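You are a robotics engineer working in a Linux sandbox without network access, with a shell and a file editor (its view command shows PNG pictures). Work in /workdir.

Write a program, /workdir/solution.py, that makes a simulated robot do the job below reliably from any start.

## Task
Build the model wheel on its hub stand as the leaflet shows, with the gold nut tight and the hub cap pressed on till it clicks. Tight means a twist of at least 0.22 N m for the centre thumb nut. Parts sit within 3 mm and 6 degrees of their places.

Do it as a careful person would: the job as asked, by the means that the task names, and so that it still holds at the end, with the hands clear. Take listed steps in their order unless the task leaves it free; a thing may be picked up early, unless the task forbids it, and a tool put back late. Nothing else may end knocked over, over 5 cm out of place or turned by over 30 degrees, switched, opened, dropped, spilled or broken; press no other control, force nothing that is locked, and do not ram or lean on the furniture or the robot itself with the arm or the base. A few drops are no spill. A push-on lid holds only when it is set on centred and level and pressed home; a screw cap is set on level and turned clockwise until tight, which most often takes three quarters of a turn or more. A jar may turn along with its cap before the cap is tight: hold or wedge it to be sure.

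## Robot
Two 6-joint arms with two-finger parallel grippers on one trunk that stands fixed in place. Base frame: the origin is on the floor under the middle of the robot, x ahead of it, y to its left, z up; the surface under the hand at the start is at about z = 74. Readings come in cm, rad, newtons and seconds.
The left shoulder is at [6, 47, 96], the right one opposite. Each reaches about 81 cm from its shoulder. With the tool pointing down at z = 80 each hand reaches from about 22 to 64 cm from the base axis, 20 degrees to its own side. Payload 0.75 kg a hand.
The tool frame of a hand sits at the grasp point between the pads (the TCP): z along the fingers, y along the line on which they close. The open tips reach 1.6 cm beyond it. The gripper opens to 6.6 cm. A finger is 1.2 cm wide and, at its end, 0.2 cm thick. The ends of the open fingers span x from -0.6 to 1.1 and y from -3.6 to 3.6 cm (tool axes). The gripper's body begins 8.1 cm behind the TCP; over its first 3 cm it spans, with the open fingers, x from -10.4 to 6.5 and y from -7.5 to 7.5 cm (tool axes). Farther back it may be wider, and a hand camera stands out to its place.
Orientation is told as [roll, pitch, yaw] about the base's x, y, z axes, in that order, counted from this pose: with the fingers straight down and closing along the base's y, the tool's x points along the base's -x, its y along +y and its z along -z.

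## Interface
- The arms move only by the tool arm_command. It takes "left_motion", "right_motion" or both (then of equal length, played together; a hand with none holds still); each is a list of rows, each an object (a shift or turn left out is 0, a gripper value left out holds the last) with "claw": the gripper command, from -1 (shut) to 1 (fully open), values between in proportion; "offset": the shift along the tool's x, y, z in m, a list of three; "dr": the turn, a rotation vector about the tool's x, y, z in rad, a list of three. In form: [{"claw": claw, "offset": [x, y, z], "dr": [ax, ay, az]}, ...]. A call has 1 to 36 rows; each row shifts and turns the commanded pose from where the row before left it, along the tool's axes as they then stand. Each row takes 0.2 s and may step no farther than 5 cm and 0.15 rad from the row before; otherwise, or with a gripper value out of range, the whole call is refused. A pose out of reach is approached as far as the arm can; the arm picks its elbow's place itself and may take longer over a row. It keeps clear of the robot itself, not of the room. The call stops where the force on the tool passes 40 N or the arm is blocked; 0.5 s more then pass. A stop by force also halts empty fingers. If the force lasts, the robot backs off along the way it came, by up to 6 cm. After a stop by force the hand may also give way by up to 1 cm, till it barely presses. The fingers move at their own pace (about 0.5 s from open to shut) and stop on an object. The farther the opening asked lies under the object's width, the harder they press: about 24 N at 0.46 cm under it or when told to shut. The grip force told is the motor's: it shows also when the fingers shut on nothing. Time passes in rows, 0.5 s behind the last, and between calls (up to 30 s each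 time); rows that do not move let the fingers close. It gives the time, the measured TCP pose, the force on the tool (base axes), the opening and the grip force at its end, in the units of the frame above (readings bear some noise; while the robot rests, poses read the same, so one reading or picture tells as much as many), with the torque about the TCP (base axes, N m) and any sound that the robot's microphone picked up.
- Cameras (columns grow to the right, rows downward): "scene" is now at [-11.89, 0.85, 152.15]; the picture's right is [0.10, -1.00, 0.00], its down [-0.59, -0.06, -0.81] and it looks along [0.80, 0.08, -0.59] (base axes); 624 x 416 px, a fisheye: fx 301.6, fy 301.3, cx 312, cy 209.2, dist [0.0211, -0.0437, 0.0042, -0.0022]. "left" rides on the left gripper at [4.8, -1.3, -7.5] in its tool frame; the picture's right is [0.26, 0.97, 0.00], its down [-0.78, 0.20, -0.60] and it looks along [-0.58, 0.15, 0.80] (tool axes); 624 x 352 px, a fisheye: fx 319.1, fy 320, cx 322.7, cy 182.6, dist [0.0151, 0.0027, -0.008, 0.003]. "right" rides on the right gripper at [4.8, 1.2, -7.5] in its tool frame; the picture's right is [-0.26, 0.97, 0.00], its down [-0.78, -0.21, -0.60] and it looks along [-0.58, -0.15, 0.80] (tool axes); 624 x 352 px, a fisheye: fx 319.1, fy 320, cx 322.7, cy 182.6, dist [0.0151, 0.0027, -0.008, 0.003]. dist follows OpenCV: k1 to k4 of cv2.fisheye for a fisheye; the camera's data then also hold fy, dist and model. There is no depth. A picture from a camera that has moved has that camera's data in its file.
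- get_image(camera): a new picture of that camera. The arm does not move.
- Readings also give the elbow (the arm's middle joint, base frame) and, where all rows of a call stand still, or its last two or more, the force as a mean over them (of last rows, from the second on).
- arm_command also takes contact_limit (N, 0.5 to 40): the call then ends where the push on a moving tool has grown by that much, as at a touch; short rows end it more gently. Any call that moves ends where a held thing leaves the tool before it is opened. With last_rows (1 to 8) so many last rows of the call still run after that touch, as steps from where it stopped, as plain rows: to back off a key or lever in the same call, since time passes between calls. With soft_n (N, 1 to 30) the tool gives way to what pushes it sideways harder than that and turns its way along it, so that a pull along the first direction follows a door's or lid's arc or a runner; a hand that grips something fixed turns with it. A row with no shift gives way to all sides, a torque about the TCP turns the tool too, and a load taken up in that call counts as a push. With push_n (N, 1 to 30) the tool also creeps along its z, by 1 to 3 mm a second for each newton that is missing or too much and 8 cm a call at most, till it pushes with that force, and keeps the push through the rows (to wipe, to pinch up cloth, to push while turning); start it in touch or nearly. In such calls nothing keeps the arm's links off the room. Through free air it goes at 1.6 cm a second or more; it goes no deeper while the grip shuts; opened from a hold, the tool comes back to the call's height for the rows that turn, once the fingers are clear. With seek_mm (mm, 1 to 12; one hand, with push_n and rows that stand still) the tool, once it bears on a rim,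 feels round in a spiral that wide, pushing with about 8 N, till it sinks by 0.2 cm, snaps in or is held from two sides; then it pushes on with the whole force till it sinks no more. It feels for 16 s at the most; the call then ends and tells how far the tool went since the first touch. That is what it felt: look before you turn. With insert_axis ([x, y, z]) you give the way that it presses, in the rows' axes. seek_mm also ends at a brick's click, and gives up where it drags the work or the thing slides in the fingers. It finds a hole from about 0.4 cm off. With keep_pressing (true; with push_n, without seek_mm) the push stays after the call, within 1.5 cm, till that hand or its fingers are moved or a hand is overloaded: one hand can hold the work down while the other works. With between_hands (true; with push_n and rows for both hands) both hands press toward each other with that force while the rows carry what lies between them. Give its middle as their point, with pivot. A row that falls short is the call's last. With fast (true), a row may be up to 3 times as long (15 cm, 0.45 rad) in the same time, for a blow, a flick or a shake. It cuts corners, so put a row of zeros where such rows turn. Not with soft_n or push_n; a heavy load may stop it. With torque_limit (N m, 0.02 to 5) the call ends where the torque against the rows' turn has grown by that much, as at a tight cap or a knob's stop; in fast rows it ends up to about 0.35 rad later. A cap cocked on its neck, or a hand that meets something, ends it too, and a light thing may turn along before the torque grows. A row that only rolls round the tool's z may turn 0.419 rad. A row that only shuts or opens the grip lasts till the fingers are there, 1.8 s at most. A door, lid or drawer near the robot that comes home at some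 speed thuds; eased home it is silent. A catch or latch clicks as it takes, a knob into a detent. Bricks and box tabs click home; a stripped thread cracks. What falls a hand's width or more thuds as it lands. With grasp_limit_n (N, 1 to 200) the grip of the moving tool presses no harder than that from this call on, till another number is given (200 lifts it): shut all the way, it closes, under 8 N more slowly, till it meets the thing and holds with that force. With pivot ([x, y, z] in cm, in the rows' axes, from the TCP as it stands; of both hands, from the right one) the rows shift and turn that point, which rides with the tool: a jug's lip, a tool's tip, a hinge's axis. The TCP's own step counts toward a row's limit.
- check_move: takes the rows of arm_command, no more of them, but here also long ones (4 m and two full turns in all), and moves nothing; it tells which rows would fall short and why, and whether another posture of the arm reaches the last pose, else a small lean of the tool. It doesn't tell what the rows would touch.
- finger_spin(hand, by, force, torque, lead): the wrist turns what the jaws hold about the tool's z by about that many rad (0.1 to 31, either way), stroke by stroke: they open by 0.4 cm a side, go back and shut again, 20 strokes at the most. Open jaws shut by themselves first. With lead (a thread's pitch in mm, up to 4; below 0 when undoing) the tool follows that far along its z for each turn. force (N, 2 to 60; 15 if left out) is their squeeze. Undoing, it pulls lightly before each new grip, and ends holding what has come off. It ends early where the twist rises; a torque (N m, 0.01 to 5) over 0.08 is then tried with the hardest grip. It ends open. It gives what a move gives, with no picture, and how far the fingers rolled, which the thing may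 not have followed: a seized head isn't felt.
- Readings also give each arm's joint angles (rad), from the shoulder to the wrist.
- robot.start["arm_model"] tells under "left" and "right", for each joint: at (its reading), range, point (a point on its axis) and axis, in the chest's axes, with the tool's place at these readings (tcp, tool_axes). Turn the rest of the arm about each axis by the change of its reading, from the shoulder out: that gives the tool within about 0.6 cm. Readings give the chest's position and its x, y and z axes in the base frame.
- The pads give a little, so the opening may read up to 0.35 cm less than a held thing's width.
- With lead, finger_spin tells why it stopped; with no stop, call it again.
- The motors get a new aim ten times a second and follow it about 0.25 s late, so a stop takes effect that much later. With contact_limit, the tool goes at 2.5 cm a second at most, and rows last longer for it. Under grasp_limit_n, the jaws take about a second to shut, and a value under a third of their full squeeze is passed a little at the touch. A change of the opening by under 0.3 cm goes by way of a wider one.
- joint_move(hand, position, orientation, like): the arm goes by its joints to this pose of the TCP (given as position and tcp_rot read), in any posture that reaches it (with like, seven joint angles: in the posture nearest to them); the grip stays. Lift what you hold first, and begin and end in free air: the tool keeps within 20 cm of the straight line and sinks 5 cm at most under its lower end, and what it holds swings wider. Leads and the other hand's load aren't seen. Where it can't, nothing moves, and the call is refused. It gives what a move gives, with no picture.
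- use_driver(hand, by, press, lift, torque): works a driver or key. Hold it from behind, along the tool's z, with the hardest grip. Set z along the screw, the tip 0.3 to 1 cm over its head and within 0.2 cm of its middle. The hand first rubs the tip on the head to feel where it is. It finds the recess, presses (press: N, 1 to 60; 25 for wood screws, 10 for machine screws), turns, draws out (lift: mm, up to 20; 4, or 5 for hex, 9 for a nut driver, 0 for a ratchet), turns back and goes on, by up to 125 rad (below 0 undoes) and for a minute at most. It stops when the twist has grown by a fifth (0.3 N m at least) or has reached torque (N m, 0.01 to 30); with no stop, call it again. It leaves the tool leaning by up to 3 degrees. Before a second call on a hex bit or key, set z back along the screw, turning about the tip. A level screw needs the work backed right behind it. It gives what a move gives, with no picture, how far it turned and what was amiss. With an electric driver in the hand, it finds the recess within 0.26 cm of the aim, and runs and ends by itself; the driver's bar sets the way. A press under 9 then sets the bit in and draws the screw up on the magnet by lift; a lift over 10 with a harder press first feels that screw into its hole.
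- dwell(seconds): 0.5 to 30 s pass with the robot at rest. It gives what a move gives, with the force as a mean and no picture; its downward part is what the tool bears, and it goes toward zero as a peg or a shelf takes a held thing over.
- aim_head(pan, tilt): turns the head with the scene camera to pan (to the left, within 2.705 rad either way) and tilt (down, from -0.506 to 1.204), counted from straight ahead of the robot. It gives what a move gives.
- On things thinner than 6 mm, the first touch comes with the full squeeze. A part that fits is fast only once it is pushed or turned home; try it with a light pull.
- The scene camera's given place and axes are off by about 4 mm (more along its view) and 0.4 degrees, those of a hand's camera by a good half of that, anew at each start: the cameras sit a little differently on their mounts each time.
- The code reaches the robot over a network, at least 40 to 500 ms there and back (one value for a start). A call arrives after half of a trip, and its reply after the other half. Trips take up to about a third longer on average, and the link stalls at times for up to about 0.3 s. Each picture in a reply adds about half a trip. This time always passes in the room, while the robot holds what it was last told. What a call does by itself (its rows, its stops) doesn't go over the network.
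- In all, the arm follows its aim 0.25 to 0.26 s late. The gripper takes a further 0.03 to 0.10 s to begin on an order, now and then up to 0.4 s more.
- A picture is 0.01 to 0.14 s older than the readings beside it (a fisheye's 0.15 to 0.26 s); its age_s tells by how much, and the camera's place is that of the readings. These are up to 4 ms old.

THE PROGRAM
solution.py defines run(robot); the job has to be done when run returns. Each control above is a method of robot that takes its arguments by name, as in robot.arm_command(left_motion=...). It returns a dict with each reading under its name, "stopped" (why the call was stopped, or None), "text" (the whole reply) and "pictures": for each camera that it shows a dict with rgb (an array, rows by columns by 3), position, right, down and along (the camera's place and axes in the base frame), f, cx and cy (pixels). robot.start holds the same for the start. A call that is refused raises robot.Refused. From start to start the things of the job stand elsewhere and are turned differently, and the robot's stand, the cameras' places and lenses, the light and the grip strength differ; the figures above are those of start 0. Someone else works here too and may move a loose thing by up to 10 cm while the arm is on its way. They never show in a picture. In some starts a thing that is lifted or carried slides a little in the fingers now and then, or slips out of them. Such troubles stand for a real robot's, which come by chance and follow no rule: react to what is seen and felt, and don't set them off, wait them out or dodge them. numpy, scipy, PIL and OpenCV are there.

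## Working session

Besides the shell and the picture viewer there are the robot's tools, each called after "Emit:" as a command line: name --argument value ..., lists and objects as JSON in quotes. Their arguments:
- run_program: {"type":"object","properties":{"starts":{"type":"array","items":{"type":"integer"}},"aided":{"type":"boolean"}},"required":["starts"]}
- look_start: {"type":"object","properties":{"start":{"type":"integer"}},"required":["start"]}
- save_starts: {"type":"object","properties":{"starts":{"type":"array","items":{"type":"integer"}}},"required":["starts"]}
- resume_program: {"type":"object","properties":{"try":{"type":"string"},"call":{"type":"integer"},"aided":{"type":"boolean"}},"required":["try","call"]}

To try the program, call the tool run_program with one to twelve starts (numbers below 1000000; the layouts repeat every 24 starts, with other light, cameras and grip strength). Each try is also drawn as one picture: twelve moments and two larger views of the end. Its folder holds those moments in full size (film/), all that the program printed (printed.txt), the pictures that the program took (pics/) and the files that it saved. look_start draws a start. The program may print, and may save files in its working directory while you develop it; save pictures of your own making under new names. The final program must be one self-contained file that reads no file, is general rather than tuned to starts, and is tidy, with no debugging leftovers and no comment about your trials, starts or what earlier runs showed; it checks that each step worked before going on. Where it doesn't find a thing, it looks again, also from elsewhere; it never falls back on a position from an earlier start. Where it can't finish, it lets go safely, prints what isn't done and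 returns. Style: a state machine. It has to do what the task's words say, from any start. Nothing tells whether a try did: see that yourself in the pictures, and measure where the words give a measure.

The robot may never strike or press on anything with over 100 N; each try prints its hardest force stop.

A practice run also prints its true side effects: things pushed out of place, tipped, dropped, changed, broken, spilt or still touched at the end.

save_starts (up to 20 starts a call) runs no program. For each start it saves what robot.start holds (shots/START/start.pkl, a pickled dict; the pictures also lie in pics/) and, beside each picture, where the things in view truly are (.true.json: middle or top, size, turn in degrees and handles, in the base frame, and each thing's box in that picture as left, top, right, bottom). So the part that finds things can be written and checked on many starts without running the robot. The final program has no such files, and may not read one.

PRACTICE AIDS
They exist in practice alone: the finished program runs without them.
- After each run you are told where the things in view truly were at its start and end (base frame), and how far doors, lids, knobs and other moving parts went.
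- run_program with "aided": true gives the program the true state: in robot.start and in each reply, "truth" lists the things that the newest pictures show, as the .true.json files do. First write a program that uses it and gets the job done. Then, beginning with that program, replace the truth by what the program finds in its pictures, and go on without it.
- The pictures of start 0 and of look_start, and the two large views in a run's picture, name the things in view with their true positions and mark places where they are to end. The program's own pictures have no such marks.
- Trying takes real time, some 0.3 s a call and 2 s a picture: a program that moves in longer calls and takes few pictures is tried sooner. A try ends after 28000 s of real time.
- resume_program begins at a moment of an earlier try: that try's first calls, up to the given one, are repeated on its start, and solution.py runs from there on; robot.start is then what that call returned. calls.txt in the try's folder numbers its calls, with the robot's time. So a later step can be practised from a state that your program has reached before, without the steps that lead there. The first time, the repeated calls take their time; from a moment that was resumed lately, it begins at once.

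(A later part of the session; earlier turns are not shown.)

```bash
cd /workdir; cat src/b_vision.py src/c_world.py
```

```text
# --------------------------------------------------------------------------------------------- vision

FEWEST_MARKS = 10


def soft(x):
    return np.clip(0.5 + x, 0, 1)


def sample(image, pixels):
    column, row = pixels.reshape(len(pixels), -1, 2).astype(np.float32).transpose(2, 0, 1)
    values = cv2.remap(image, column, row, cv2.INTER_LINEAR, borderMode=cv2.BORDER_REPLICATE)
    return values.reshape(pixels.shape[:-1] + image.shape[2:])


class View:
    """One fisheye picture and the pose that its camera is believed to have had."""

    def __init__(self, camera, picture, white):
        self.camera, self.white, self.joints = camera, white, None
        self.image = cv2.GaussianBlur(np.asarray(picture["rgb"], np.float32), (0, 0), 0.7)
        self.size = np.array(self.image.shape[1::-1])
        left, _, right = np.linalg.svd(np.array([picture["right"], picture["down"], picture["along"]]).T)
        self.told = self.pose = pose(left @ right, picture["position"])
        self.focal = np.array([picture["f"], picture["fy"]])
        self.centre = np.array([picture["cx"], picture["cy"]])
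        self.lens = np.r_[np.array(picture["dist"])[::-1], 1.0]
        self.covered = np.zeros(self.image.shape[:2], np.uint8)

    @property
    def eye(self):
        return self.pose[:3, 3]

    def pixels(self, points):
        local = (np.asarray(points) - self.eye) @ self.pose[:3, :3]
        off_axis = np.maximum(norm(local[..., :2]), 1e-9)
        angle = np.arctan2(off_axis, local[..., 2])
        bent = angle * np.polyval(self.lens, np.minimum(angle, 1.35) ** 2)
        return local[..., :2] * (bent / off_axis)[..., None] * self.focal + self.centre

    def rays(self, pixels):
        flat = (np.asarray(pixels, float) - self.centre) / self.focal
        angle = bent = np.maximum(norm(flat), 1e-9)
        for _ in range(6):
            angle = bent / np.polyval(self.lens, np.minimum(angle, 1.35) ** 2)
        local = np.concatenate([flat * (np.sin(angle) / bent)[..., None], np.cos(angle)[..., None]], -1)
        return local @ self.pose[:3, :3].T

    def meets(self, pixels, z):
        """Where the rays of pixels meet a level plane."""
        rays = self.rays(pixels)
        return self.eye + rays * ((z - self.eye[2]) / np.minimum(rays[..., 2], -1e-3))[..., None]

    def silhouette(self, shape, T):
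        mask = np.zeros_like(self.covered)
        for corners in (16 * self.pixels(apply(T, shape.triangles.reshape(-1, 3)))).astype(np.int32).reshape(-1, 3, 2):
            cv2.fillConvexPoly(mask, corners, 1, shift=4)
        return mask

    def cover_fingers(self, tool, opening):
        shares = np.linspace(0, 1, 5)[:, None, None]
        for cuts in finger_cuts(opening):
            slices = np.concatenate([a + shares * (b - a) for a, b in zip(cuts, cuts[1:])])
            for pair in zip(slices, slices[1:]):
                corners = self.pixels(apply(tool, np.concatenate(pair))).round().astype(np.int32)
                cv2.fillConvexPoly(self.covered, cv2.convexHull(corners), 1)
        self.covered = cv2.dilate(self.covered, np.ones((7, 7), np.uint8))

    def shows(self, pixels):
        inside = np.all((pixels > 3) & (pixels < self.size - 4), -1)
        column, row = np.moveaxis(np.clip(pixels, 0, self.size - 1).round().astype(int), -1, 0)
        return inside & (self.covered[row, column] == 0)

    def colours(self, pixels):
        return sample(self.image, pixels)

    def likeness(self, colours, tone):
        """From 0 to 1, how well colours fit a tone; hues count from that of the mat."""
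        logs = np.log((colours + 6) / (self.white + 6))
        red, blue = logs[..., 0] - logs[..., 1], logs[..., 2] - logs[..., 1]
        if tone == RED:
            return soft((red + 0.8 * blue - 0.5) / 0.3)
        if tone == BLUE:
            return soft((blue - red - 0.35) / 0.3)
        if tone == GOLD:
            return soft((-blue - 0.55) / 0.2) * soft((0.3 - red - 0.8 * blue) / 0.2)
        if tone == GREEN:
            return soft((0.075 - np.hypot(red, 0.6 * blue)) / 0.05)
        if tone == GREY:
            return soft((red - 0.05) / 0.05) * soft((0.26 - red + blue) / 0.14) * soft((0.12 + red - blue) / 0.1)
        return np.ones(red.shape)


class Marks:
    """The points at which a posed shape should show edges in a view, and the edges found near them."""

    def __init__(self, view, shape, T, occluders=(), spacing=3, masked=True):
        self.view, self.shape = view, shape
        eye = apply(inverse(T), view.eye)
        facing = np.sum(unit(eye - shape.points) * [shape.side_a, shape.side_b], 2)
        outline = (facing[0] > 0) != (facing[1] > 0)
        i = np.nonzero(outline | (shape.crease & (facing[0] > 0)))[0]
        pixels = view.pixels(apply(T, shape.points[i]))
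        keep = np.unique((pixels // spacing) @ [1, 4096], return_index=True)[1]
        i, pixels = i[keep], pixels[keep]
        keep = view.shows(pixels) if masked else np.all((pixels > 3) & (pixels < view.size - 4), -1)
        for other, where in ((shape, T), *occluders):
            back = inverse(where)
            keep[keep] = ~other.hides(apply(back, view.eye), apply(back @ T, shape.points[i[keep]]))
        self.index = i = i[keep]
        # A face seen at a grazing angle mirrors its surroundings, so the thing's colour ends at its near edge.
        coloured = np.clip((facing[:, i] - 0.1) / 0.35, 0, 1)
        self.outline = np.where(shape.crease[i], abs(coloured[0] - coloured[1]), 1.0)
        self.inner = shape.crease[i] * coloured.min(0)
        self.trust = 0.2 + 0.8 * (self.outline + self.inner)
        self.place(T)

    def __len__(self):
        return len(self.index)

    def place(self, T):
        points = self.shape.points[self.index]
        self.pixels = self.view.pixels(apply(T, points))
        slopes = np.stack([self.view.pixels(apply(T, points + step)) - self.pixels for step in 1e-3 * np.eye(3)], 2) / 1e-3
        along = unit(np.einsum("nij,nj->ni", slopes, self.shape.along[self.index]))
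        normal = np.c_[-along[:, 1], along[:, 0]]
        gain = np.einsum("ni,nij->nj", normal, slopes)
        sign = np.where(np.sum(gain * (self.shape.side_a + self.shape.side_b)[self.index], 1) < 0, -1, 1)[:, None]
        self.normal, gain = normal * sign, gain * sign
        self.gain = np.c_[np.cross(points, gain), gain]
        return self

    def scan(self, reach):
        """Measures the edge strength across each mark, favouring outlines that have the thing's tone inside."""
        steps = np.arange(-reach - 3, reach + 3.01, 0.5)
        across = self.pixels[:, None] + self.normal[:, None] * steps[:, None]
        along = (self.normal[:, ::-1] * [1.5, -1.5])[:, None]
        colours = sum(self.view.colours(across + k * along) for k in (-1, 0, 1)) / 3
        change = (colours[:, 2:] - colours[:, :-2])[:, 3:-3]
        level = gaussian_filter1d(colours, 5, axis=1, mode="nearest")[:, 4:-4] + 6
        brightness = np.sum(change * unit(level), 2) ** 2
        strength = np.sqrt(brightness + 25 * np.maximum(np.sum(change ** 2, 2) - brightness, 0)) / (norm(level) + 60)
        likeness = self.view.likeness(colours, self.shape.tone)
        self.steps, self.strength = steps[4:-4], strength
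        self.inside, self.outside = likeness[:, :-8], likeness[:, 8:]
        peaks = (strength >= maximum_filter1d(strength, 3, axis=1)) & (strength > 0.022)
        peaks[:, [0, -1]] = False
        glare = soft((colours[:, :-8].max(2) - 228) / 20)
        self.peaks = peaks * np.minimum(strength / 0.09, 1) * (0.25 + 0.75 * np.maximum(self.inside, 0.8 * glare))
        return self

    def match(self, expected, width):
        """Offsets of the likeliest edges near the expected offsets, and how much to trust each."""
        scores = self.peaks * np.exp(-0.5 * ((self.steps - expected[:, None]) / width) ** 2)
        rows, best = np.arange(len(self)), np.clip(scores.argmax(1), 1, len(self.steps) - 2)
        a, b, c = [self.strength[rows, best + k] for k in (-1, 0, 1)]
        offsets = self.steps[best] + 0.5 * np.clip(0.5 * (a - c) / np.minimum(a - 2 * b + c, -1e-9), -1, 1)
        return offsets, self.peaks[rows, best] / (1 + ((offsets - expected) / (0.6 * width)) ** 4)

    def evidence(self, twist, width):
        """Normal equations for a twist from the marks' pose; outlines may all be a little wide or narrow."""
        offsets, weights = self.match(self.gain @ twist, width)
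        weights = weights * self.trust
        rows = np.c_[self.gain, self.outline]
        H, b = rows.T @ (rows * weights[:, None]) / 0.6, rows.T @ (weights * offsets) / 0.6
        share = H[:6, 6] / (H[6, 6] + 0.4 ** -2)
        return H[:6, :6] - np.outer(share, H[6, :6]), b[:6] - share * b[6]

    def support(self, twist=np.zeros(6)):
        """For each mark, from 0 to 1, how well the picture bears it out."""
        return self.match(self.gain @ twist, 1.6)[1]

    def likelihood(self, T):
        """How well a small part is borne out: by its edges, by its tone within its outline, and by its inner relief."""
        column, row = np.clip(self.pixels + 4 * self.normal, 0, self.view.size - 1).round().astype(int).T
        within = self.view.silhouette(self.shape, T)[row, column]
        outline = self.outline * (1 - within)
        contrast = outline @ (self.inside - self.outside)[:, len(self.steps) // 2]
        relief = within @ (self.support() - 0.4)
        return 0.7 * self.agreement() + (0.3 * contrast + 0.6 * relief) / max(outline.sum(), FEWEST_MARKS)

    def agreement(self, twist=np.zeros(6)):
        weights = self.outline + 0.4 * self.inner
        return weights @ self.support(twist) / max(weights.sum(), 1e-9)


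def hunt(marks, gains, rounds=(3.0, 2.2, 1.6, 1.2)):
    """Searches widely for the unit-variance unknowns that put most marks on edges; gains are in pixels."""
    random = np.random.RandomState(0)
    pick = np.linspace(0, len(gains) - 1, min(len(gains), 260)).astype(int)
    peaks, gains, steps = np.concatenate([m.peaks for m in marks])[pick], gains[pick].astype(np.float32), marks[0].steps
    trust = np.concatenate([m.trust for m in marks])[pick, None]
    count = gains.shape[1]
    trials = np.r_[np.zeros((1, count)), 1.1 * random.randn(1500, count)]
    for blur in rounds:
        field = np.minimum(gaussian_filter1d(peaks, 2 * blur, axis=1) * 5 * blur, 1)
        field = np.pad(trust * (field - 0.7 * field.mean(1, keepdims=True)), ((0, 0), (1, 1))).astype(np.float32)
        columns = np.clip(((gains @ trials.T.astype(np.float32) - steps[0]) * 2 + 1.5).astype(np.int32), 0, len(steps) + 1)
        scores = np.take_along_axis(field, columns, 1).sum(0) - 0.7 * np.sum(trials ** 2, 1)
        best = trials[np.argsort(-scores)[:30]]
        spread = np.linalg.cholesky(np.linalg.inv(gains.T @ gains / len(gains) * count / blur ** 2 + 2 * np.eye(count)))
        trials = np.r_[best, best[random.randint(30, size=700)] + random.randn(700, count) @ spread.T]
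    return best[0]


class Fit:
    """Twists for several sightings of shapes, drawn from their joint prior toward the edges in the pictures."""

    def __init__(self, poses, prior):
        self.poses, self.prior, self.posterior = poses, prior, prior
        self.H, self.b, self.twists = np.zeros_like(prior), np.zeros(len(prior)), np.zeros((len(poses), 6))

    def posed(self, k):
        return self.poses[k] @ twisted(self.twists[k])

    def capture(self, marks):
        """Searches as widely as the doubt asks for. Marks are given by the number of their sighting."""
        rows = np.concatenate([np.arange(6 * k, 6 * k + 6) for k in marks])
        values, vectors = np.linalg.eigh(self.posterior[np.ix_(rows, rows)])
        root = vectors * np.sqrt(np.maximum(values, 0))
        gains = np.concatenate([m.gain @ root[6 * i:6 * i + 6] for i, m in enumerate(marks.values())])
        blur = np.percentile(norm(gains), 80)
        if blur > 1.0:
            modes = np.linalg.svd(gains, full_matrices=False)[2][:6].T
            scans = [m.scan(int(min(3 * blur + 3, 45))) for m in marks.values()]
            self.twists[list(marks)] += (root @ modes @ hunt(scans, gains @ modes)).reshape(-1, 6)
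        self.settle({k: m.place(self.posed(k)).scan(5) for k, m in marks.items()}, (2.5, 2.0, 1.5, 1.4))

    def settle(self, marks, widths):
        """Draws the marks onto edges ever more tightly, drops sightings that don't agree, and tells how all agree."""
        origin = self.twists.copy()
        for width in widths:
            for k, m in marks.items():
                s, moved = slice(6 * k, 6 * k + 6), self.twists[k] - origin[k]
                self.H[s, s], self.b[s] = 0, 0
                if len(m) >= FEWEST_MARKS and (width != widths[-1] or m.agreement(moved) > 0.4):
                    self.H[s, s], self.b[s] = m.evidence(moved, width)
                    self.b[s] += self.H[s, s] @ origin[k]
            self.posterior = self.prior @ np.linalg.inv(np.eye(len(self.b)) + self.H @ self.prior)
            self.twists = (self.posterior @ self.b).reshape(-1, 6)
        return {k: m.agreement(self.twists[k] - origin[k]) for k, m in marks.items() if len(m) >= FEWEST_MARKS}

    def finish(self, marks):
        return self.settle({k: m.scan(3) if len(m) else m for k, m in marks.items()}, (1.5, 1.2, 1.1))
# ---------------------------------------------------------------------------------------- world model

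ARM_ERRORS = dict(joints=[0.01, 0.008, 0.01, 0.035, 0.025, 0.03], sag=[1e-4, 0.006, 0.01, 0.02, 0.02, 1e-4],
                  base=sigmas(0.004, 0.2), play=sigmas(0.003, 0.05), mount=sigmas(0.003, [0.22, 0.2, 0.25]))

# A thing may have shifted by sigma along the axes of frame, or have made one of the jumps in that frame. That is
# tried if at least the fewest of its marks are shown and its merit is under content, and has to gain the margin.
Doubt = namedtuple("Doubt", "name sigma frame jumps margin content fewest", defaults=(np.eye(4), (), 0.1, 0.8, 0))


class Body:
    """A thing whose pose is kept relative to its parent: the room (None), a hand or another thing."""

    def __init__(self, kind, local, parent, block):
        self.kind, self.shape, self.local, self.parent, self.block = kind, SHAPES[kind], local, parent, block
        self.sure = False
        self.shown = 0  # how many of its marks the last view should have shown
        self.seen = 0.0  # from 0 to 1, how well that view bore them out


class World:
    """A Kalman filter over the things' poses and the errors of the arms and cameras."""

    def __init__(self, start):
        self.blocks, self.errors, self.covariance = {}, np.zeros(0), np.zeros((0, 0))
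        self.bodies, self.joints, self.openings, self.mounts, self.pictured = {}, {}, {}, {}, {}
        self.whites = dict.fromkeys(HANDS + ("scene",))
        self.leaflet, self.latched = None, False
        self.mishaps = {hand: [] for hand in HANDS}
        self.new_block("scene", sigmas(0.008, [0.35, 0.35, 0.5]))
        self.read(start)
        for hand in HANDS:
            for name, sigma in ARM_ERRORS.items():
                self.new_block((hand, name), sigma)
            camera = View(hand, start["pictures"][hand], None).told
            self.mounts[hand] = inverse(forward(hand, self.joints[hand])) @ camera

    def copy(self):
        other = copy.copy(self)
        other.blocks, other.errors, other.covariance = dict(self.blocks), self.errors.copy(), self.covariance.copy()
        other.bodies = {name: copy.copy(body) for name, body in self.bodies.items()}
        return other

    def new_block(self, key, sigma):
        if key not in self.blocks:
            self.blocks[key] = slice(len(self.errors), len(self.errors) + 6)
            self.errors, self.covariance = np.pad(self.errors, (0, 6)), np.pad(self.covariance, (0, 6))
        block = self.blocks[key]
        self.covariance[block] = self.covariance[:, block] = self.errors[block] = 0
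        self.covariance[block, block] = np.diag(np.square(sigma))
        return block

    def read(self, reply):
        for hand in HANDS:
            turn = Rotation.from_euler("xyz", reply[hand + "_tcp_rot"]).as_matrix()
            self.joints[hand] = joints_for(hand, pose(turn, reply[hand + "_position"]) @ FINGERS_DOWN)
            self.openings[hand] = reply[hand + "_width"]
        heard = str(reply.get("heard"))
        self.latched = "pop" not in heard and (self.latched or "snap" in heard or "click" in heard)

    def put(self, name, kind, T, sigma, parent=None):
        """Starts afresh on a thing that has the pose T in the room and rides with parent."""
        body = self.bodies[name] = Body(kind, inverse(self.pose(parent)) @ T, parent, self.new_block(name, np.zeros(6)))
        self.loosen(name, sigma, shift(*body.shape.middle))
        return body

    def loosen(self, name, sigma, frame=np.eye(4)):
        """Adds doubt along the axes of a frame that is given relative to the thing."""
        block, spread = self.blocks[name], adjoint(frame) * sigma
        if name in self.bodies and not self.bodies[name].shape.period:
            spread[2] = 0
        self.covariance[block, block] += spread @ spread.T

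    def held(self, hand):
        return next((name for name, body in self.bodies.items() if body.parent == hand), None)

    def family(self, name):
        """A thing and all that rides on it."""
        riders = [other for other, body in self.bodies.items() if body.parent == name]
        return [name] + [member for rider in riders for member in self.family(rider)]

    def tool_frame(self, hand, q=None):
        """The tool's true pose at these readings, and its twist for each error of the filter."""
        q = self.joints[hand] if q is None else q
        error = {name: self.errors[self.blocks[hand, name]] for name in ARM_ERRORS}
        frames = chain(hand, q)
        axes = np.array([T[:3, k] for T, k in zip(frames, (2, 1, 1, 2, 1, 2))])
        origins = np.array([T[:3, 3] for T in frames])
        weights = ((2, 0.9, origins[2]), (4, 0.5, origins[4]), (6, 0.8, (origins[4] + origins[6]) / 2))
        load = sum(mass * np.cross(at - origins[:6], axes)[:, 2] * (np.arange(6) < carried) for carried, mass, at in weights) / 50
        shoulder = shift(*SHOULDER[hand])
        T = (shoulder @ twisted(error["base"]) @ inverse(shoulder)
             @ forward(hand, q + error["joints"] + error["sag"] * load) @ twisted(error["play"]))
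        screws = np.c_[axes, np.cross(origins[:6], axes)].T
        J = np.zeros((6, len(self.errors)))
        for name, columns in dict(joints=screws, sag=screws * load, base=adjoint(shoulder), play=adjoint(T)).items():
            J[:, self.blocks[hand, name]] = columns
        return T, J

    def tool(self, hand, q=None):
        return self.tool_frame(hand, q)[0]

    def postures(self, hand, tools):
        """About the joint readings at which the tool truly has each of these poses."""
        shoulder = shift(*SHOULDER[hand])
        base = shoulder @ twisted(self.errors[self.blocks[hand, "base"]]) @ inverse(shoulder)
        return joints_for(hand, inverse(base) @ tools) - self.errors[self.blocks[hand, "joints"]]

    def readings_for(self, hand, T):
        """The joint readings at which the tool truly has the pose T."""
        aim = q = self.postures(hand, T)
        for _ in range(3):
            q = q + wrap(aim - self.postures(hand, self.tool(hand, q)))
        return q

    def frame(self, name):
        if name is None:
            return np.eye(4), np.zeros((6, len(self.errors)))
        if name in HANDS:
            return self.tool_frame(name)
        body = self.bodies[name]
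        T, J = self.frame(body.parent)
        T = T @ body.local
        J[:, body.block] += adjoint(T)
        return T, J

    def pose(self, name):
        return self.frame(name)[0]

    def middle(self, name):
        return apply(self.pose(name), self.bodies[name].shape.middle)

    def mount(self, hand):
        return self.mounts[hand] @ twisted(self.errors[self.blocks[hand, "mount"]])

    def camera_frame(self, view):
        if view.camera in HANDS:
            T, J = self.tool_frame(view.camera, view.joints)
            T, block = T @ self.mount(view.camera), self.blocks[view.camera, "mount"]
        else:
            block = self.blocks["scene"]
            T, J = view.told @ twisted(self.errors[block]), self.frame(None)[1]
        J[:, block] += adjoint(T)
        return T, J

    def attach(self, name, parent):
        """Lets a thing ride with another parent from now on."""
        body = self.bodies[name]
        (T, J), (parent_T, parent_J) = self.frame(name), self.frame(parent)
        change = np.eye(len(self.errors))
        change[body.block] = adjoint(inverse(T)) @ (J - parent_J)
        self.covariance = change @ self.covariance @ change.T
        body.local, body.parent = inverse(parent_T) @ T, parent

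    def correct(self, A, H, b, noise):
        """Takes in normal equations H, b on the quantities A x, which bear noise of their own."""
        spread = self.covariance @ A.T
        gain = spread @ np.linalg.inv(np.eye(len(A)) + H @ (A @ spread + np.diag(noise)))
        self.errors = self.errors + gain @ b
        self.covariance = self.covariance - gain @ H @ spread.T
        self.covariance = (self.covariance + self.covariance.T) / 2
        for body in self.bodies.values():
            body.local = body.local @ twisted(self.errors[body.block])
            self.errors[body.block] = 0

    def view(self, camera, picture):
        """Wraps a new picture. A hand's play is drawn anew as far as the hand has moved since its last one."""
        view = View(camera, picture, self.whites[camera])
        if camera in HANDS:
            told = view.told @ inverse(self.mounts[camera])
            view.joints = self.joints[camera] = joints_for(camera, told)
            moved = twist_of(inverse(self.pictured.get(camera, told)) @ told)
            kept, block = 0.85 * np.exp(-norm(moved[:3]) / 0.5 - norm(moved[3:]) / 10), self.blocks[camera, "play"]
            self.errors[block] *= kept
            self.covariance[block] *= kept
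            self.covariance[:, block] *= kept
            self.loosen((camera, "play"), np.sqrt(1 - kept ** 2) * ARM_ERRORS["play"])
            self.pictured[camera] = told
        view.pose = self.camera_frame(view)[0]
        if camera in HANDS:
            view.cover_fingers(self.tool(camera), self.openings[camera])
        if "mat" in self.bodies:
            self.balance(view)
        return view

    def balance(self, view):
        """Takes the mat's colour in this view as the standard for hues."""
        grid = np.stack(np.meshgrid(*[np.arange(2 - half, half - 1, 1.0) for half in MAT_HALF], [1.2]), -1).reshape(-1, 3)
        points = apply(self.pose("mat"), grid)
        points = points[view.shows(view.pixels(points))]
        for shape, T in self.solids(without=["mat"]):
            points = points[~shape.hides(apply(inverse(T), view.eye), apply(inverse(T), points))]
        if len(points) > 60:
            colours = view.colours(view.pixels(points))
            greenness = colours[:, 1] / (colours[:, 0] + colours[:, 2] + 1)
            self.whites[view.camera] = np.median(colours[greenness >= np.percentile(greenness, 20)], 0)
        view.white = self.whites["scene"] if self.whites[view.camera] is None else self.whites[view.camera]

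    def solids(self, without=()):
        return [(body.shape, self.pose(name)) for name, body in self.bodies.items() if name not in without]

    def track(self, view, doubted=None):
        """Corrects the model by a view, and notes for each thing how much of it is shown and how well it is seen."""
        for body in self.bodies.values():
            body.seen, body.shown = 0.0, 0
        names = sorted(self.bodies, key=lambda name: (-self.bodies[name].shape.radius, name))
        bodies, frames = [self.bodies[name] for name in names], [self.frame(name) for name in names]
        shapes, hand = [body.shape for body in bodies], view.camera
        apart = [names.index(name) for name in self.family(doubted)] if doubted else []
        anchors = [k for k, body in enumerate(bodies) if body.sure and body.parent not in HANDS and k not in apart]
        groups = [anchors, apart] + [[k] for k in range(len(names)) if k not in anchors + apart]
        if hand in HANDS and self.openings[hand] > 4 and not self.held(hand):
            groups.insert(0, [len(names)])
            shapes.append(finger_ends(self.openings[hand]))
            frames.append(self.tool_frame(hand))
        view.pose, camera_J = self.camera_frame(view)
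        A = np.concatenate([adjoint(inverse(T)) @ (J - camera_J) for T, J in frames])
        noise = np.concatenate([sigmas(0.02 / shape.radius, 0.012) ** 2 for shape in shapes])
        fit = Fit([T for T, _ in frames], A @ self.covariance @ A.T + np.diag(noise))

        def marks_of(k):
            if k == len(names):
                return Marks(view, shapes[k], fit.posed(k), masked=False)
            others = [(shapes[i], fit.posed(i)) for i, name in enumerate(names) if i != k and name != "mat"]
            return Marks(view, shapes[k], fit.posed(k), others, 5 if names[k] == "mat" else 3)

        found = []
        for group in groups:
            marks = {k: m for k in group for m in [marks_of(k)] if len(m) >= FEWEST_MARKS}
            if marks:
                fit.capture(marks)
                found += marks
        marks = {k: marks_of(k) for k in found}
        for k, agreement in fit.finish(marks).items():
            if k < len(names):
                bodies[k].seen, bodies[k].shown = agreement, len(marks[k])
        self.correct(A, fit.H, fit.b, noise)
        view.pose = self.camera_frame(view)[0]

    def agreement(self, name):
        """How well the last view bore out a thing with all that rides on it, and by how many marks."""
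        bodies = [self.bodies[member] for member in self.family(name)]
        count = sum(body.shown for body in bodies)
        return sum(body.seen * body.shown for body in bodies) / max(count, 1), count

    def merit(self, view, name):
        """The agreement of a thing just tracked; for a small part, its tone and relief count as well."""
        body, T = self.bodies[name], self.pose(name)
        marks = Marks(view, body.shape, T, self.solids(["mat", name])) if body.shown and body.kind not in CIRCLES else ()
        return (body.seen + marks.scan(3).likelihood(T)) / 2 if len(marks) else self.agreement(name)[0]

    def track_doubting(self, view, doubts):
        """Tracks as usual, unless the view fits clearly better with a thing shifted as one of the doubts allows."""
        before = self.copy()
        self.track(view, doubts[-1].name if doubts and doubts[-1].name != "stand" else None)
        for doubt in doubts:
            start, merit, count = before, self.merit(view, doubt.name), self.agreement(doubt.name)[1]
            trials = [(share, np.eye(4), doubt.content) for share in (0.35, 1.0)]
            for share, jump, content in trials + [(0.5, jump, doubt.content - 0.1) for jump in doubt.jumps]:
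                if merit < content and count >= doubt.fewest:
                    prior = start.copy()
                    body = prior.bodies[doubt.name]
                    body.local = body.local @ doubt.frame @ jump @ inverse(doubt.frame)
                    prior.loosen(doubt.name, share * doubt.sigma, doubt.frame)
                    rival = prior.copy()
                    rival.track(view, doubt.name)
                    rivalry = rival.merit(view, doubt.name)
                    swing = angle_between(rival.bodies[doubt.name].local[:3, 2], start.bodies[doubt.name].local[:3, 2])
                    if rivalry > merit + doubt.margin + 0.2 * swing:
                        before, merit = prior, rivalry
                        self.errors, self.covariance, self.bodies = rival.errors, rival.covariance, rival.bodies
            view.pose = self.camera_frame(view)[0]

    def over_mat(self, points):
        """How far points lie inside the mat's outline."""
        return np.min(MAT_HALF - abs(apply(inverse(self.pose("mat")), points)[..., :2]), -1)

    def from_wall(self, points):
        return apply(inverse(self.pose("mat")), points)[..., 1] - WALL_Y if "mat" in self.bodies else np.inf
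```

```bash
cd /workdir; cat src/d_plan.py src/e_arm.py
```

```text
# ------------------------------------------------------------------------------------------- planning

MAX_OPENING = 6.6
PAD = np.array([0.42, 0.0, 1.1])
OPEN_HAND = hand_points(MAX_OPENING)
HOVER = 3.5
ANY_TURN = np.radians(np.arange(0, 360, 15))

# What each part sits on, where, and at which turns about the axle. Entry is the height over its seat at which
# it first meets something that it has to fit; rest is where lowering ends: the fingers don't fit between tyre
# and rim, the nut stops on its thread and the cap on its catch. Patience is the tries made by sight alone.
# A view speaks for the part's being home as far as its merit is over fair.
Seat = namedtuple("Seat", "base place turns entry rest patience fair", defaults=[0.32])
SEATS = dict(
    disc=Seat("stand", shift(z=2.16), ANY_TURN, 2.95, 0.0, 1),
    caliper=Seat("stand", shift(4.95, 0, 1.15), [TAB_ANGLE], 1.05, 0.0, 2),
    rim=Seat("stand", shift(z=1.76), FIFTH * np.arange(5), 1.7, 0.0, 4),
    tyre=Seat("stand", shift(z=2.13), ANY_TURN, 3.25, 1.45, 5),
    spacer=Seat("stand", shift(z=5.18), ANY_TURN, 3.25, 0.0, 1),
    nut=Seat("stand", shift(z=6.07), ANY_TURN, 2.35, 1.17, 0),
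    insert=Seat("rim", shift(5.1, 0, 2.4), FIFTH * (np.arange(5) + 0.5), 1.3, 0.0, 2, fair=0.47),
    cap=Seat("stand", shift(z=7.45), ANY_TURN, 0.97, 0.17, 2, fair=0.2))
WHEEL_RADIUS = 9.2

# Ways to pinch a part: tool poses in the part's frame, the widths there, and costs.
Grasps = namedtuple("Grasps", "tools widths costs")


def pinches(*kinds):
    pitches = np.radians(np.arange(-180, 180, 7.5))
    tools, widths, costs = [], [], []
    for frames, width, heights, cost in kinds:
        for frame in frames:
            for rank, height in enumerate(heights):
                for flip in (0, PI):
                    tools.append(frame @ shift(z=height) @ rz(flip) @ ry(pitches) @ FINGERS_DOWN @ shift(*-PAD))
                    widths += [width] * len(pitches)
                    costs.append(cost + 0.15 * rank + 0.6 * np.minimum(pitches ** 2, 1.5))
    return Grasps(np.concatenate(tools), np.array(widths), np.concatenate(costs))


# Ways to come at a pinch: how much wider the fingers are open, costs, and their skew (about the upright, toward level).
APPROACHES = np.array([(1.8, 0, 0, 0), (0.9, 0.5, 0, 0), (1.8, 1.5, 0, 0.3), (2.0, 2.5, 0.35, 0), (2.0, 2.5, -0.35, 0),
                       (2.4, 5, 0.6, 0), (2.4, 5, -0.6, 0)])
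ACROSS = rz(ANY_TURN[:12])
GRASPS = dict(
    disc=pinches((ACROSS, 4.76, (1.1, 1.3), 0)),
    caliper=pinches(([shift(0.55)], 2.78, (1.3, 1.7, 0.9), 0), ([shift(0.95)], 2.78, (1.7, 2.0, 1.2), 1.5),
                    ([rz(PI / 2)], 2.47, (2.0,), 2)),
    rim=pinches((rz(FIFTH * (np.arange(5) + 0.5)) @ shift(6.58) @ rz(PI / 2), 0.75, (1.8, 2.4), 0)),
    tyre=pinches((rz(ANY_TURN) @ shift(8.17) @ rz(PI / 2), 2.05, (2.45, 2.65), 0)),
    spacer=pinches((ACROSS, 3.6, (0.52, 0.7, 0.9), 0)),
    nut=pinches((ACROSS[1::2], 3.42, (0.85, 0.65, 1.05), 0), (ACROSS[::2], 3.48, (0.85, 0.65), 0.5)),
    insert=pinches(([shift(0.15)], 0.6, (1.38, 1.6), 0), ([rz(PI / 2)], 2.85, (0.55, 0.3, 0.72), 2),
                   ([shift(0.4, y, 0.41) @ rx(PI / 2) for y in (-1.7, 1.7)], 0.82, (0.0,), 2)),
    cap=pinches((ACROSS, 2.5, (0.62, 0.85, 0.4), 0)))

# The target is a seat (relative to the seat's base) if the plan is final, and otherwise a spot in the room.
# The fingers come with the opening and turned by skew, by which they twist the part round as they shut.
Plan = namedtuple("Plan", "cost hand grasp width target final opening skew", defaults=(None,) * 7)
NO_PLAN = Plan(np.inf)

# A way to work the nut: the tool's pose in the nut's frame, and the turns about the axle between which it swings.
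Stroke = namedtuple("Stroke", "cost hand grasp first last", defaults=(None,) * 4)


def cheapest(plans):
    return min(plans, key=lambda plan: plan.cost, default=NO_PLAN)


def from_deck(points):
    return np.hypot(np.maximum(points[..., 0] - DECK_X, 0), np.maximum(points[..., 2] - DECK_Z, 0))


def gaps(world, tools, points, without=(), doubt=0.3):
    """How far points that ride on each of the tool poses stay from things; doubt is taken off for unsure ones."""
    points = apply(tools, points).astype(np.float32)
    gap = np.minimum(np.minimum(points[..., 2] - TABLE_Z, from_deck(points) - 1), world.from_wall(points) - 2)
    if world.leaflet is not None:
        gap = np.minimum(gap, LEAFLET.distance(apply(inverse(world.leaflet), points)))
    for name, body in world.bodies.items():
        T = world.pose(name)
        corners = apply(T, body.shape.corners)
        near = np.all((points > corners.min(0) - 3) & (points < corners.max(0) + 3), -1)
        if name not in without and near.any():
            gap[near] = np.minimum(gap[near], body.shape.distance(apply(inverse(T), points[near])) - doubt * (not body.sure))
    return gap


def crowding(world, tools, opening, without=(), leeway=0.0):
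    """A cost for the hand's nearness to things as it comes in along its fingers; infinite where it would touch."""
    points = hand_points(opening)
    margins = 0.04 + 0.06 * (FINGERTIP[2] - points[:, 2])
    cost = np.zeros(len(tools))
    for back in (0, 0.8, 1.8, HOVER):
        free = np.isfinite(cost)
        if free.any():
            slack = gaps(world, tools[free] @ shift(z=-back), points, without) - margins
            cost[free] += np.where(slack.min(1) < -leeway, np.inf, 0.5 * np.sum(np.maximum(0.4 - slack, 0) ** 2, 1))
    return cost


def reaching(world, hand, tools):
    """The postures for tool poses and their cost, which is higher near those at which something went wrong."""
    q = world.postures(hand, tools)
    cost = strain(q) + sum(3.0 * (abs(q - mishap).max(-1) < 0.15) for mishap in world.mishaps[hand])
    low = np.isfinite(cost) & (from_deck(tools[..., :3, 3] - 11 * tools[..., :3, 2]) < 15)
    cost[low] += np.where(from_deck(apply(forward(hand, q[low]), OPEN_HAND)).min(-1) > 1.9, 0, np.inf)
    return q, np.where(world.from_wall(tools[..., :3, 3] - HAND_LENGTH * tools[..., :3, 2]) > 7, cost, np.inf)


def effort(world, hand, tools, rise=2.0):
    """The cost of reaching tool poses, of backing away from them, and of standing higher."""
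    joints, costs = zip(*[reaching(world, hand, T) for T in (tools, tools @ shift(z=-HOVER), shift(z=rise) @ tools)])
    smooth = np.all([abs(q - joints[0]).max(-1) < 1.0 for q in joints], 0)
    return np.where(smooth, np.max(costs, 0), np.inf)


def skewed(tools, skew):
    """Tool poses turned about their pads: about the upright, and so that the fingers shut more nearly level."""
    turn, levelling = skew
    pads = np.zeros_like(tools) + np.eye(4)
    pads[..., 3] = tools @ np.r_[PAD, 1]
    roll = np.clip(np.arctan2(tools[..., 2, 1], -tools[..., 2, 2]), -levelling, levelling)
    return pads @ rz(turn) @ inverse(pads) @ tools @ shift(*PAD) @ rx(roll) @ shift(*-PAD)


def judged(costs, limit, judge, widths=0.0):
    """Adds judge(indices, width) to the lowest costs, and rules the others out."""
    chosen, widths = np.argsort(costs)[:limit], np.broadcast_to(widths, len(costs))
    chosen = chosen[np.isfinite(costs[chosen])]
    result = np.full(len(costs), np.inf)
    for width in np.unique(widths[chosen]):
        i = chosen[widths[chosen] == width]
        result[i] = costs[i] + judge(i, width)
    return result


def clear_height(kind):
    """How far over its seat a part is free of the stand."""
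    seat = SEATS[kind]
    return AXLE_TOP + 1 - seat.place[2, 3] if kind in ("disc", "rim") else seat.entry + 1.2


class Planner:
    """Finds the best way to get one part onto the stand, if need be by way of a free spot on the mat."""

    def __init__(self, world, name, turns, leeway=0.0):
        self.world, self.name, self.kind, self.leeway = world, name, world.bodies[name].kind, leeway
        self.grasps, self.seat = GRASPS[self.kind], SEATS[self.kind]
        self.targets = rz(np.array(turns)) @ self.seat.place
        self.fits = {hand: self.fitting(hand, self.grasps) for hand in HANDS}

    def crowding(self, tools, opening, without=()):
        return crowding(self.world, tools, opening, without, self.leeway)

    def fitting(self, hand, grasps):
        """For each grasp, the cost of fitting the part with it, and the best of its seats."""
        count, usable = len(self.targets), np.nonzero(grasps.tools[:, 2, 2] < -0.3)[0]
        table = np.full((len(grasps.tools), count), np.inf)
        if len(usable):
            low = self.seat.rest if self.kind == "tyre" else 0.0
            seats = self.world.pose(self.seat.base) @ shift(z=low) @ self.targets
            tools, widths = (seats @ grasps.tools[usable, None]).reshape(-1, 4, 4), np.repeat(grasps.widths[usable], count)
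            _, first, copies = np.unique(tools.reshape(-1, 16).round(2) + 0.0, axis=0, return_index=True, return_inverse=True)
            costs = judged(effort(self.world, hand, tools[first], clear_height(self.kind) - low), 700,
                           lambda i, width: self.crowding(tools[first[i]], width + 0.7, [self.name]), widths[first])
            table[usable] = costs[copies.ravel()].reshape(-1, count)
        return table.min(1), table.argmin(1)

    def picking(self, hand, extra):
        """For each grasp, the cost of taking the part where it lies plus extra, and the opening and skew to come with."""
        grasps, options = self.grasps, []
        ways = APPROACHES if SHAPES[self.kind].period > PI else APPROACHES[:2]
        openings = np.minimum(grasps.widths + ways[:, :1], MAX_OPENING)
        for widths, (_, cost, *skew) in zip(openings, ways):
            tools = skewed(self.world.pose(self.name) @ grasps.tools, skew)
            costs = np.where(tools[:, 2, 2] < -0.45, effort(self.world, hand, tools), np.inf) + 0.5 * tools[:, 2, 1] ** 2
            options.append(judged(costs + cost + grasps.costs + extra, 400, lambda i, width: self.crowding(tools[i], width), widths))
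        best = np.argmin(options, 0)
        return np.min(options, 0), openings[best, np.arange(len(best))], ways[best, 2:]

    def direct(self, hand):
        fit, seat = self.fits[hand]
        costs, openings, skews = self.picking(hand, fit)
        i = costs.argmin()
        return Plan(costs[i], hand, self.grasps.tools[i], self.grasps.widths[i], self.targets[seat[i]], True, openings[i], skews[i])

    def spots(self):
        """Upright poses on free parts of the mat away from the wheel, and what it would cost to go on from each."""
        world, shape = self.world, SHAPES[self.kind]
        reach = MAT_HALF - min(0.75 * shape.radius + 1, 8)
        grid = np.stack(np.meshgrid(*[np.linspace(-r, r, int(r / 1.2)) for r in reach], [MAT_Z - TABLE_Z]), -1)
        places = np.array([shift(*p) for p in apply(world.pose("mat"), grid.reshape(-1, 3))])
        ring = np.concatenate([at_height(polygon(shape.radius * r, 20), 1.0) for r in (0.1, 0.55, 1)])
        room = np.minimum(gaps(world, places, ring, ["mat", self.name]).min(1), 2.2)
        room = np.minimum(room, norm((places - world.pose("stand"))[:, :2, 3]) - WHEEL_RADIUS - shape.radius - 1)
        order = np.argsort(norm(places[:, :2, 3] - [30, 0]) - 8 * room)
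        spots = (places[order[room[order] > 0.6][:24], None] @ rz(ANY_TURN[::2])).reshape(-1, 4, 4)
        onward = np.full(len(spots), np.inf)
        for hand in HANDS:
            costs = self.fits[hand][0] + self.grasps.costs
            good = np.nonzero(np.isfinite(costs) & (self.grasps.tools[:, 2, 2] < -0.78))[0]
            good = good[np.argsort(costs[good])[:120]]
            if len(good):
                onward = np.minimum(onward, (effort(world, hand, spots[:, None] @ self.grasps.tools[good]) + costs[good]).min(1))
        return spots, onward

    def setting_down(self, hand, grasp, width, spots, onward, most_lean):
        """Puts a part held by this grasp down as near to upright as the hand can, where going on is cheap."""
        shape, plans = SHAPES[self.kind], []
        axis = unit(np.cross(grasp[:3, 2], -UP) + 0.02 * grasp[:3, 1])
        leans = angle_between(grasp[:3, 2], -UP) - np.array([0.9, 0.78, 0.66])
        for lean in [0.0, *leans[(leans > 0) & (leans < most_lean)]] if len(spots) else []:
            tipped = twisted(np.r_[axis * lean, 0, 0, 0])
            tipped[:3, 3] = -apply(tipped, shape.middle)
            tipped[2, 3] -= apply(tipped, shape.corners)[:, 2].min()
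            tools = spots @ tipped @ grasp
            costs = judged(onward + 4 * lean + effort(self.world, hand, tools), 12,
                           lambda k, _: self.crowding(tools[k], width + 0.7, [self.name]))
            plans.append(Plan(costs.min(), hand, grasp, width, spots[costs.argmin()] @ tipped, False))
        return cheapest(plans)

    def indirect(self, hand, spots, onward):
        grasps, tilt = self.grasps, angle_between(self.world.pose(self.name)[:3, 2], UP)
        costs, openings, skews = self.picking(hand, 2 + 3 * np.maximum(angle_between(grasps.tools[:, :3, 2], -UP) - 0.65, 0))
        best, most_lean = NO_PLAN, max(tilt - 0.5, 0.35 if self.kind == "caliper" else 0.7)
        for i in np.argsort(costs)[:40]:
            if costs[i] + onward.min(initial=np.inf) < best.cost:
                plan = self.setting_down(hand, grasps.tools[i], grasps.widths[i], spots, onward, most_lean)
                best = cheapest([best, plan._replace(cost=plan.cost + costs[i], opening=openings[i], skew=skews[i])])
        return best

    def aside(self):
        spots = self.spots()
        return cheapest([self.indirect(hand, *spots) for hand in HANDS])

    def best(self):
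        plan = cheapest([self.direct(hand) for hand in HANDS])
        return plan if plan.cost < 3.0 else cheapest([plan, self.aside()])

    def as_held(self, plan, final):
        """Mends a plan for the way the part really sits in the hand."""
        grasp = inverse(self.world.bodies[self.name].local)
        if final:
            costs, seat = self.fitting(plan.hand, Grasps(grasp[None], np.array([plan.width]), None))
            return plan._replace(cost=costs[0], grasp=grasp, target=self.targets[seat[0]], final=True)
        spots, onward = self.spots()
        return self.setting_down(plan.hand, grasp, plan.width, spots, np.minimum(onward, 20), PI)


def best_stroke(world, longest):
    """The way to turn the nut that best joins a long stroke, an easy posture and an upright hand."""
    angles, strokes = np.arange(0, 3.5 * PI, 0.05), [Stroke(np.inf)]
    nut = world.pose("stand") @ SEATS["nut"].place @ rz(angles)
    for hand in HANDS:
        for pitch in np.radians(np.arange(-45, 46, 7.5)):
            grasp = shift(z=0.75 + 0.2 * abs(pitch)) @ ry(pitch) @ FINGERS_DOWN @ shift(*-PAD)
            costs, steps = effort(world, hand, nut @ grasp, 1.5), np.diff(world.postures(hand, nut @ grasp), axis=0)
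            for limit in (0.5, 0.8, 1.3):
                ends = np.nonzero(np.r_[True, (costs[1:] > limit) | (abs(steps).max(1) > 0.2), True])[0]
                k = np.diff(ends).argmax()
                length = min(0.05 * (ends[k + 1] - ends[k] - 2), longest)
                if length > 0.85:
                    middle = (angles[ends[k]] + angles[ends[k + 1] - 1]) / 2
                    strokes.append(Stroke(4 / (length - 0.25) + 4 * abs(pitch) + 2 * limit, hand, grasp,
                                          middle + length / 2, middle - length / 2))
    return cheapest(strokes)


def viewpoint(world, hand, point, distance, earlier=(), without=()):
    """A tool pose whose camera sees the point between the open fingers, unlike from earlier eyes, and its cost."""
    eye = world.mount(hand)[:3, 3]
    turns = (rz(ANY_TURN)[:, None] @ ry(np.radians([-60, -45, -30, -15, 0, 15, 30, 45]))).reshape(-1, 4, 4)
    turns = np.concatenate([turns @ rz(roll) @ FINGERS_DOWN for roll in (0, PI / 2, -PI / 2)])
    ranges = distance + np.array([0, 5, 10])
    tools = np.concatenate([shift(*point) @ turns @ shift(*-(eye + r * unit(FINGERTIP - eye))) for r in ranges])
    (joints, costs), eyes = reaching(world, hand, tools), apply(tools, eye[None])[:, 0]
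    costs += 0.25 * norm(joints - world.joints[hand]) + np.repeat([0, 0.6, 1.4], len(turns))
    costs += 3 * np.maximum(angle_between(eyes - point, UP) - 0.55, 0) ** 2 + 0.5 * (1 + tools[:, 2, 2])
    for other in earlier:
        costs += 6 * np.maximum(0.55 - angle_between(eyes - point, other - point), 0)

    def judge(i, _):
        blocked = np.zeros(len(i))
        for shape, T in world.solids(["mat", *without]):
            blocked += shape.hides(apply(inverse(T), point), apply(inverse(T), eyes[i]))
        return 2 * blocked + np.where(gaps(world, tools[i], OPEN_HAND).min(1) < 2.5, np.inf, 0)

    costs = judged(costs, 150, judge)
    return tools[costs.argmin()], costs.min()
# ----------------------------------------------------------------------------------------------- arms

DEAD_BAND = np.array([0.3, 0.6, 1.0, 1.0, 1.0, 1.0]) / 1000


class Trouble(Exception):
    """A step didn't go as planned."""


class Stopped(Trouble):
    """A move ended before its last row."""


def friction(q):
    """By how much each joint's command leads its reading: the middle of that range, and its half width."""
    s = np.sin(q[1])
    middle = np.array([0, 4.7 - 20.8 * s, 14.9 * s - 7.6, 0, 6.2 - 13.9 * s, 0])
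    return middle / 1000, np.array([2.2, 8 + 9.5 * abs(s), 5.6, 1.5, 1.5, 1.5]) / 1000


def row_for(step):
    twist = twist_of(step)
    return dict(offset=(twist[3:] / 100).tolist(), dr=twist[:3].tolist())


def claw_for(opening):
    return float(np.clip(2 * opening / MAX_OPENING - 1, -1, 1))


def ease(share):
    share = np.clip(share, 0, 1)
    return share * share * (3 - 2 * share)


class Arm:
    """Moves one hand along paths of joint readings, leading each joint by its friction."""

    def __init__(self, robot, world, hand):
        self.robot, self.world, self.hand = robot, world, hand
        self.reply, self.goal = robot.start, self.joints
        self.forget()

    @property
    def joints(self):
        return self.world.joints[self.hand]

    @property
    def tool(self):
        return self.world.tool(self.hand)

    @property
    def opening(self):
        return self.world.openings[self.hand]

    @property
    def load(self):
        return self.world.held(self.hand)

    def forget(self):
        self.slip = np.zeros(6)
        self.aim = self.joints + friction(self.joints)[0]

    def send(self, rows, **options):
        for first in range(0, len(rows), 36):
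            self.reply = self.robot.arm_command(**{self.hand + "_motion": rows[first:first + 36]}, **options)
            self.world.read(self.reply)
            if self.reply["stopped"] or "offset" in rows[0] and "out of reach" in self.reply["text"]:
                self.forget()
                raise Stopped(f"the {self.hand} arm stopped: {self.reply['stopped'] or 'out of reach'}")

    def paced(self, path, speed):
        """Points of a path, one for each row, that start and end gently."""
        tools = forward(self.hand, path)
        turns = Rotation.from_matrix(np.swapaxes(tools[:-1, :3, :3], 1, 2) @ tools[1:, :3, :3]).magnitude()
        lengths = np.r_[0, np.cumsum(np.maximum(norm(np.diff(tools[:, :3, 3], axis=0)) / (0.2 * speed), turns / 0.135) + 1e-9)]
        count = int(np.ceil(lengths[-1] + 2.0))
        rates = np.minimum(1, np.minimum(np.arange(1, count + 1) / 2, np.arange(count, 0, -1) / 2.5))
        marks = np.cumsum(rates) / rates.sum() * lengths[-1]
        return np.stack([np.interp(marks, lengths, column) for column in path.T], 1)

    def follow(self, points, opening=None, delay=0.0, touching=False, **options):
        """Commands one row for each point. In free air, what is left of the error mends the believed command."""
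        rows, last, self.goal = [], self.joints, points[-1]
        for q in points:
            ahead = q - last
            last = q - np.where(ahead * self.slip < 0, np.clip(ahead, -DEAD_BAND, DEAD_BAND), 0)
            self.slip = np.clip(self.slip + (ahead - (q - last)) / 0.0008, -1, 1)
            middle, band = friction(q)
            aim = q + middle + band * self.slip
            A, B = forward(self.hand, self.aim), forward(self.hand, aim)
            step = twist_of(inverse(A) @ B)
            parts = int(max(norm(step[:3]) / 0.148, norm(step[3:]) / 4.9)) + 1
            for k in range(parts):
                rows.append(row_for(inverse(blend(A, B, k / parts)) @ blend(A, B, (k + 1) / parts)))
            self.aim = aim
        if opening is not None:
            rows[int(delay * len(rows))]["claw"] = claw_for(opening)
        self.send(rows + [{}], **options)
        if not touching:
            middle, band = friction(self.joints)
            self.slip = np.where(abs(self.slip) == 1, self.slip, np.clip((self.aim - self.joints - middle) / band, -1, 1))
            self.aim = self.joints + middle + band * self.slip

    def straight(self, start, T):
        """The path of readings that takes the tool from the readings start straight to the true pose T."""
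        A, B = forward(self.hand, start), forward(self.hand, self.world.readings_for(self.hand, T))
        path = joints_for(self.hand, np.array([blend(A, B, share) for share in np.linspace(0, 1, 13)]))
        if path[:, 2].min() < 0.15 or abs(np.diff(path, axis=0)).max() > 0.5:
            raise Trouble(f"the {self.hand} arm can't reach there")
        return path

    def line(self, T, speed=6.0, **options):
        self.follow(self.paced(self.straight(self.joints, T), speed), **options)

    def travel(self, T, opening=None, leave=None):
        """Goes to the true pose T, first straight to leave, then in as low an arch as keeps clear of everything."""
        world, load = self.world, self.load
        first = self.joints[None] if leave is None else self.straight(self.joints, leave)
        start, end = first[-1], world.readings_for(self.hand, T)
        points = hand_points(max(self.opening, opening or 0))
        if load:
            points = np.r_[points, apply(world.bodies[load].local, world.bodies[load].shape.probes)]
        shares = np.linspace(0, 1, 41)[:, None]
        best = None
        for rise, tuck in ((0, 0), (0.05, 0), (0.1, 0), (0.17, 0), (0.12, 0.3), (0.27, 0), (0.22, 0.5), (0.4, 0.3), (0.3, 0.9)):
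            onward = shares if rise == 0 else ease((shares - 0.05) / 0.9)
            arch = np.minimum(1, 4.5 * np.minimum(shares, 1 - shares)) * [0, -rise - tuck / 2, tuck, 0, rise - tuck / 2, 0]
            path = start + onward * (end - start) + arch
            path[:, 4] = np.clip(path[:, 4], min(0.35, start[4], end[4]), 2.1)
            tools = np.array([world.tool(self.hand, q) for q in path[::2]])
            gap = gaps(world, tools, points, [load]).min(1)
            away = [norm(apply(tools, points) - apply(tools[k], points)).max(1) for k in (0, -1)]
            wanted = np.minimum(2.5, np.minimum(gap[0] - 0.3 + 0.1 * away[0], gap[-1] - 0.3 + 0.1 * away[1]))
            slack = np.min(gap - wanted)
            if best is None or slack > best[0]:
                best = slack, path, gap.min() - min(gap[0], gap[-1], 0.6)
            if slack >= 0:
                break
        if best[2] < -0.3:
            raise Trouble(f"no free way for the {self.hand} arm")
        self.follow(self.paced(np.r_[first[:-1], best[1]], 16.0 if load else 21.0), opening, 0.4)

    def grip(self, opening, **options):
        self.send([dict(claw=claw_for(opening))], **options)

    def strain_toward(self, T):
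        """Shifts the command by the step from the tool to the pose T, whether or not the tool can follow."""
        step = inverse(self.tool) @ T
        self.aim = joints_for(self.hand, forward(self.hand, self.aim) @ step)
        self.send([row_for(step), {}, {}, {}])

    def resistance(self):
        """The torque about the upright with which the work resists a clockwise turn, read at the wrist's last joint."""
        return np.dot(self.reply[self.hand + "_wrist_torque"], forward(self.hand, self.joints)[:3, 2]) / self.tool[2, 2]

    def push(self, force, rows, **options):
        """Presses straight down with a force, and ends in a stop at a touch, which takes the push out of the command."""
        down = -self.tool[2, :3]
        with suppress(Stopped):
            self.send([{}] * rows, push_n=force, insert_axis=down.tolist(), **options)
            self.send([row_for(shift(*0.2 * down))] * 3, contact_limit=0.5)
        self.forget()

    def relax(self):
        """Takes the push out of a hand that touches something."""
        self.slip = np.zeros(6)
        self.follow([self.joints], touching=True)
```

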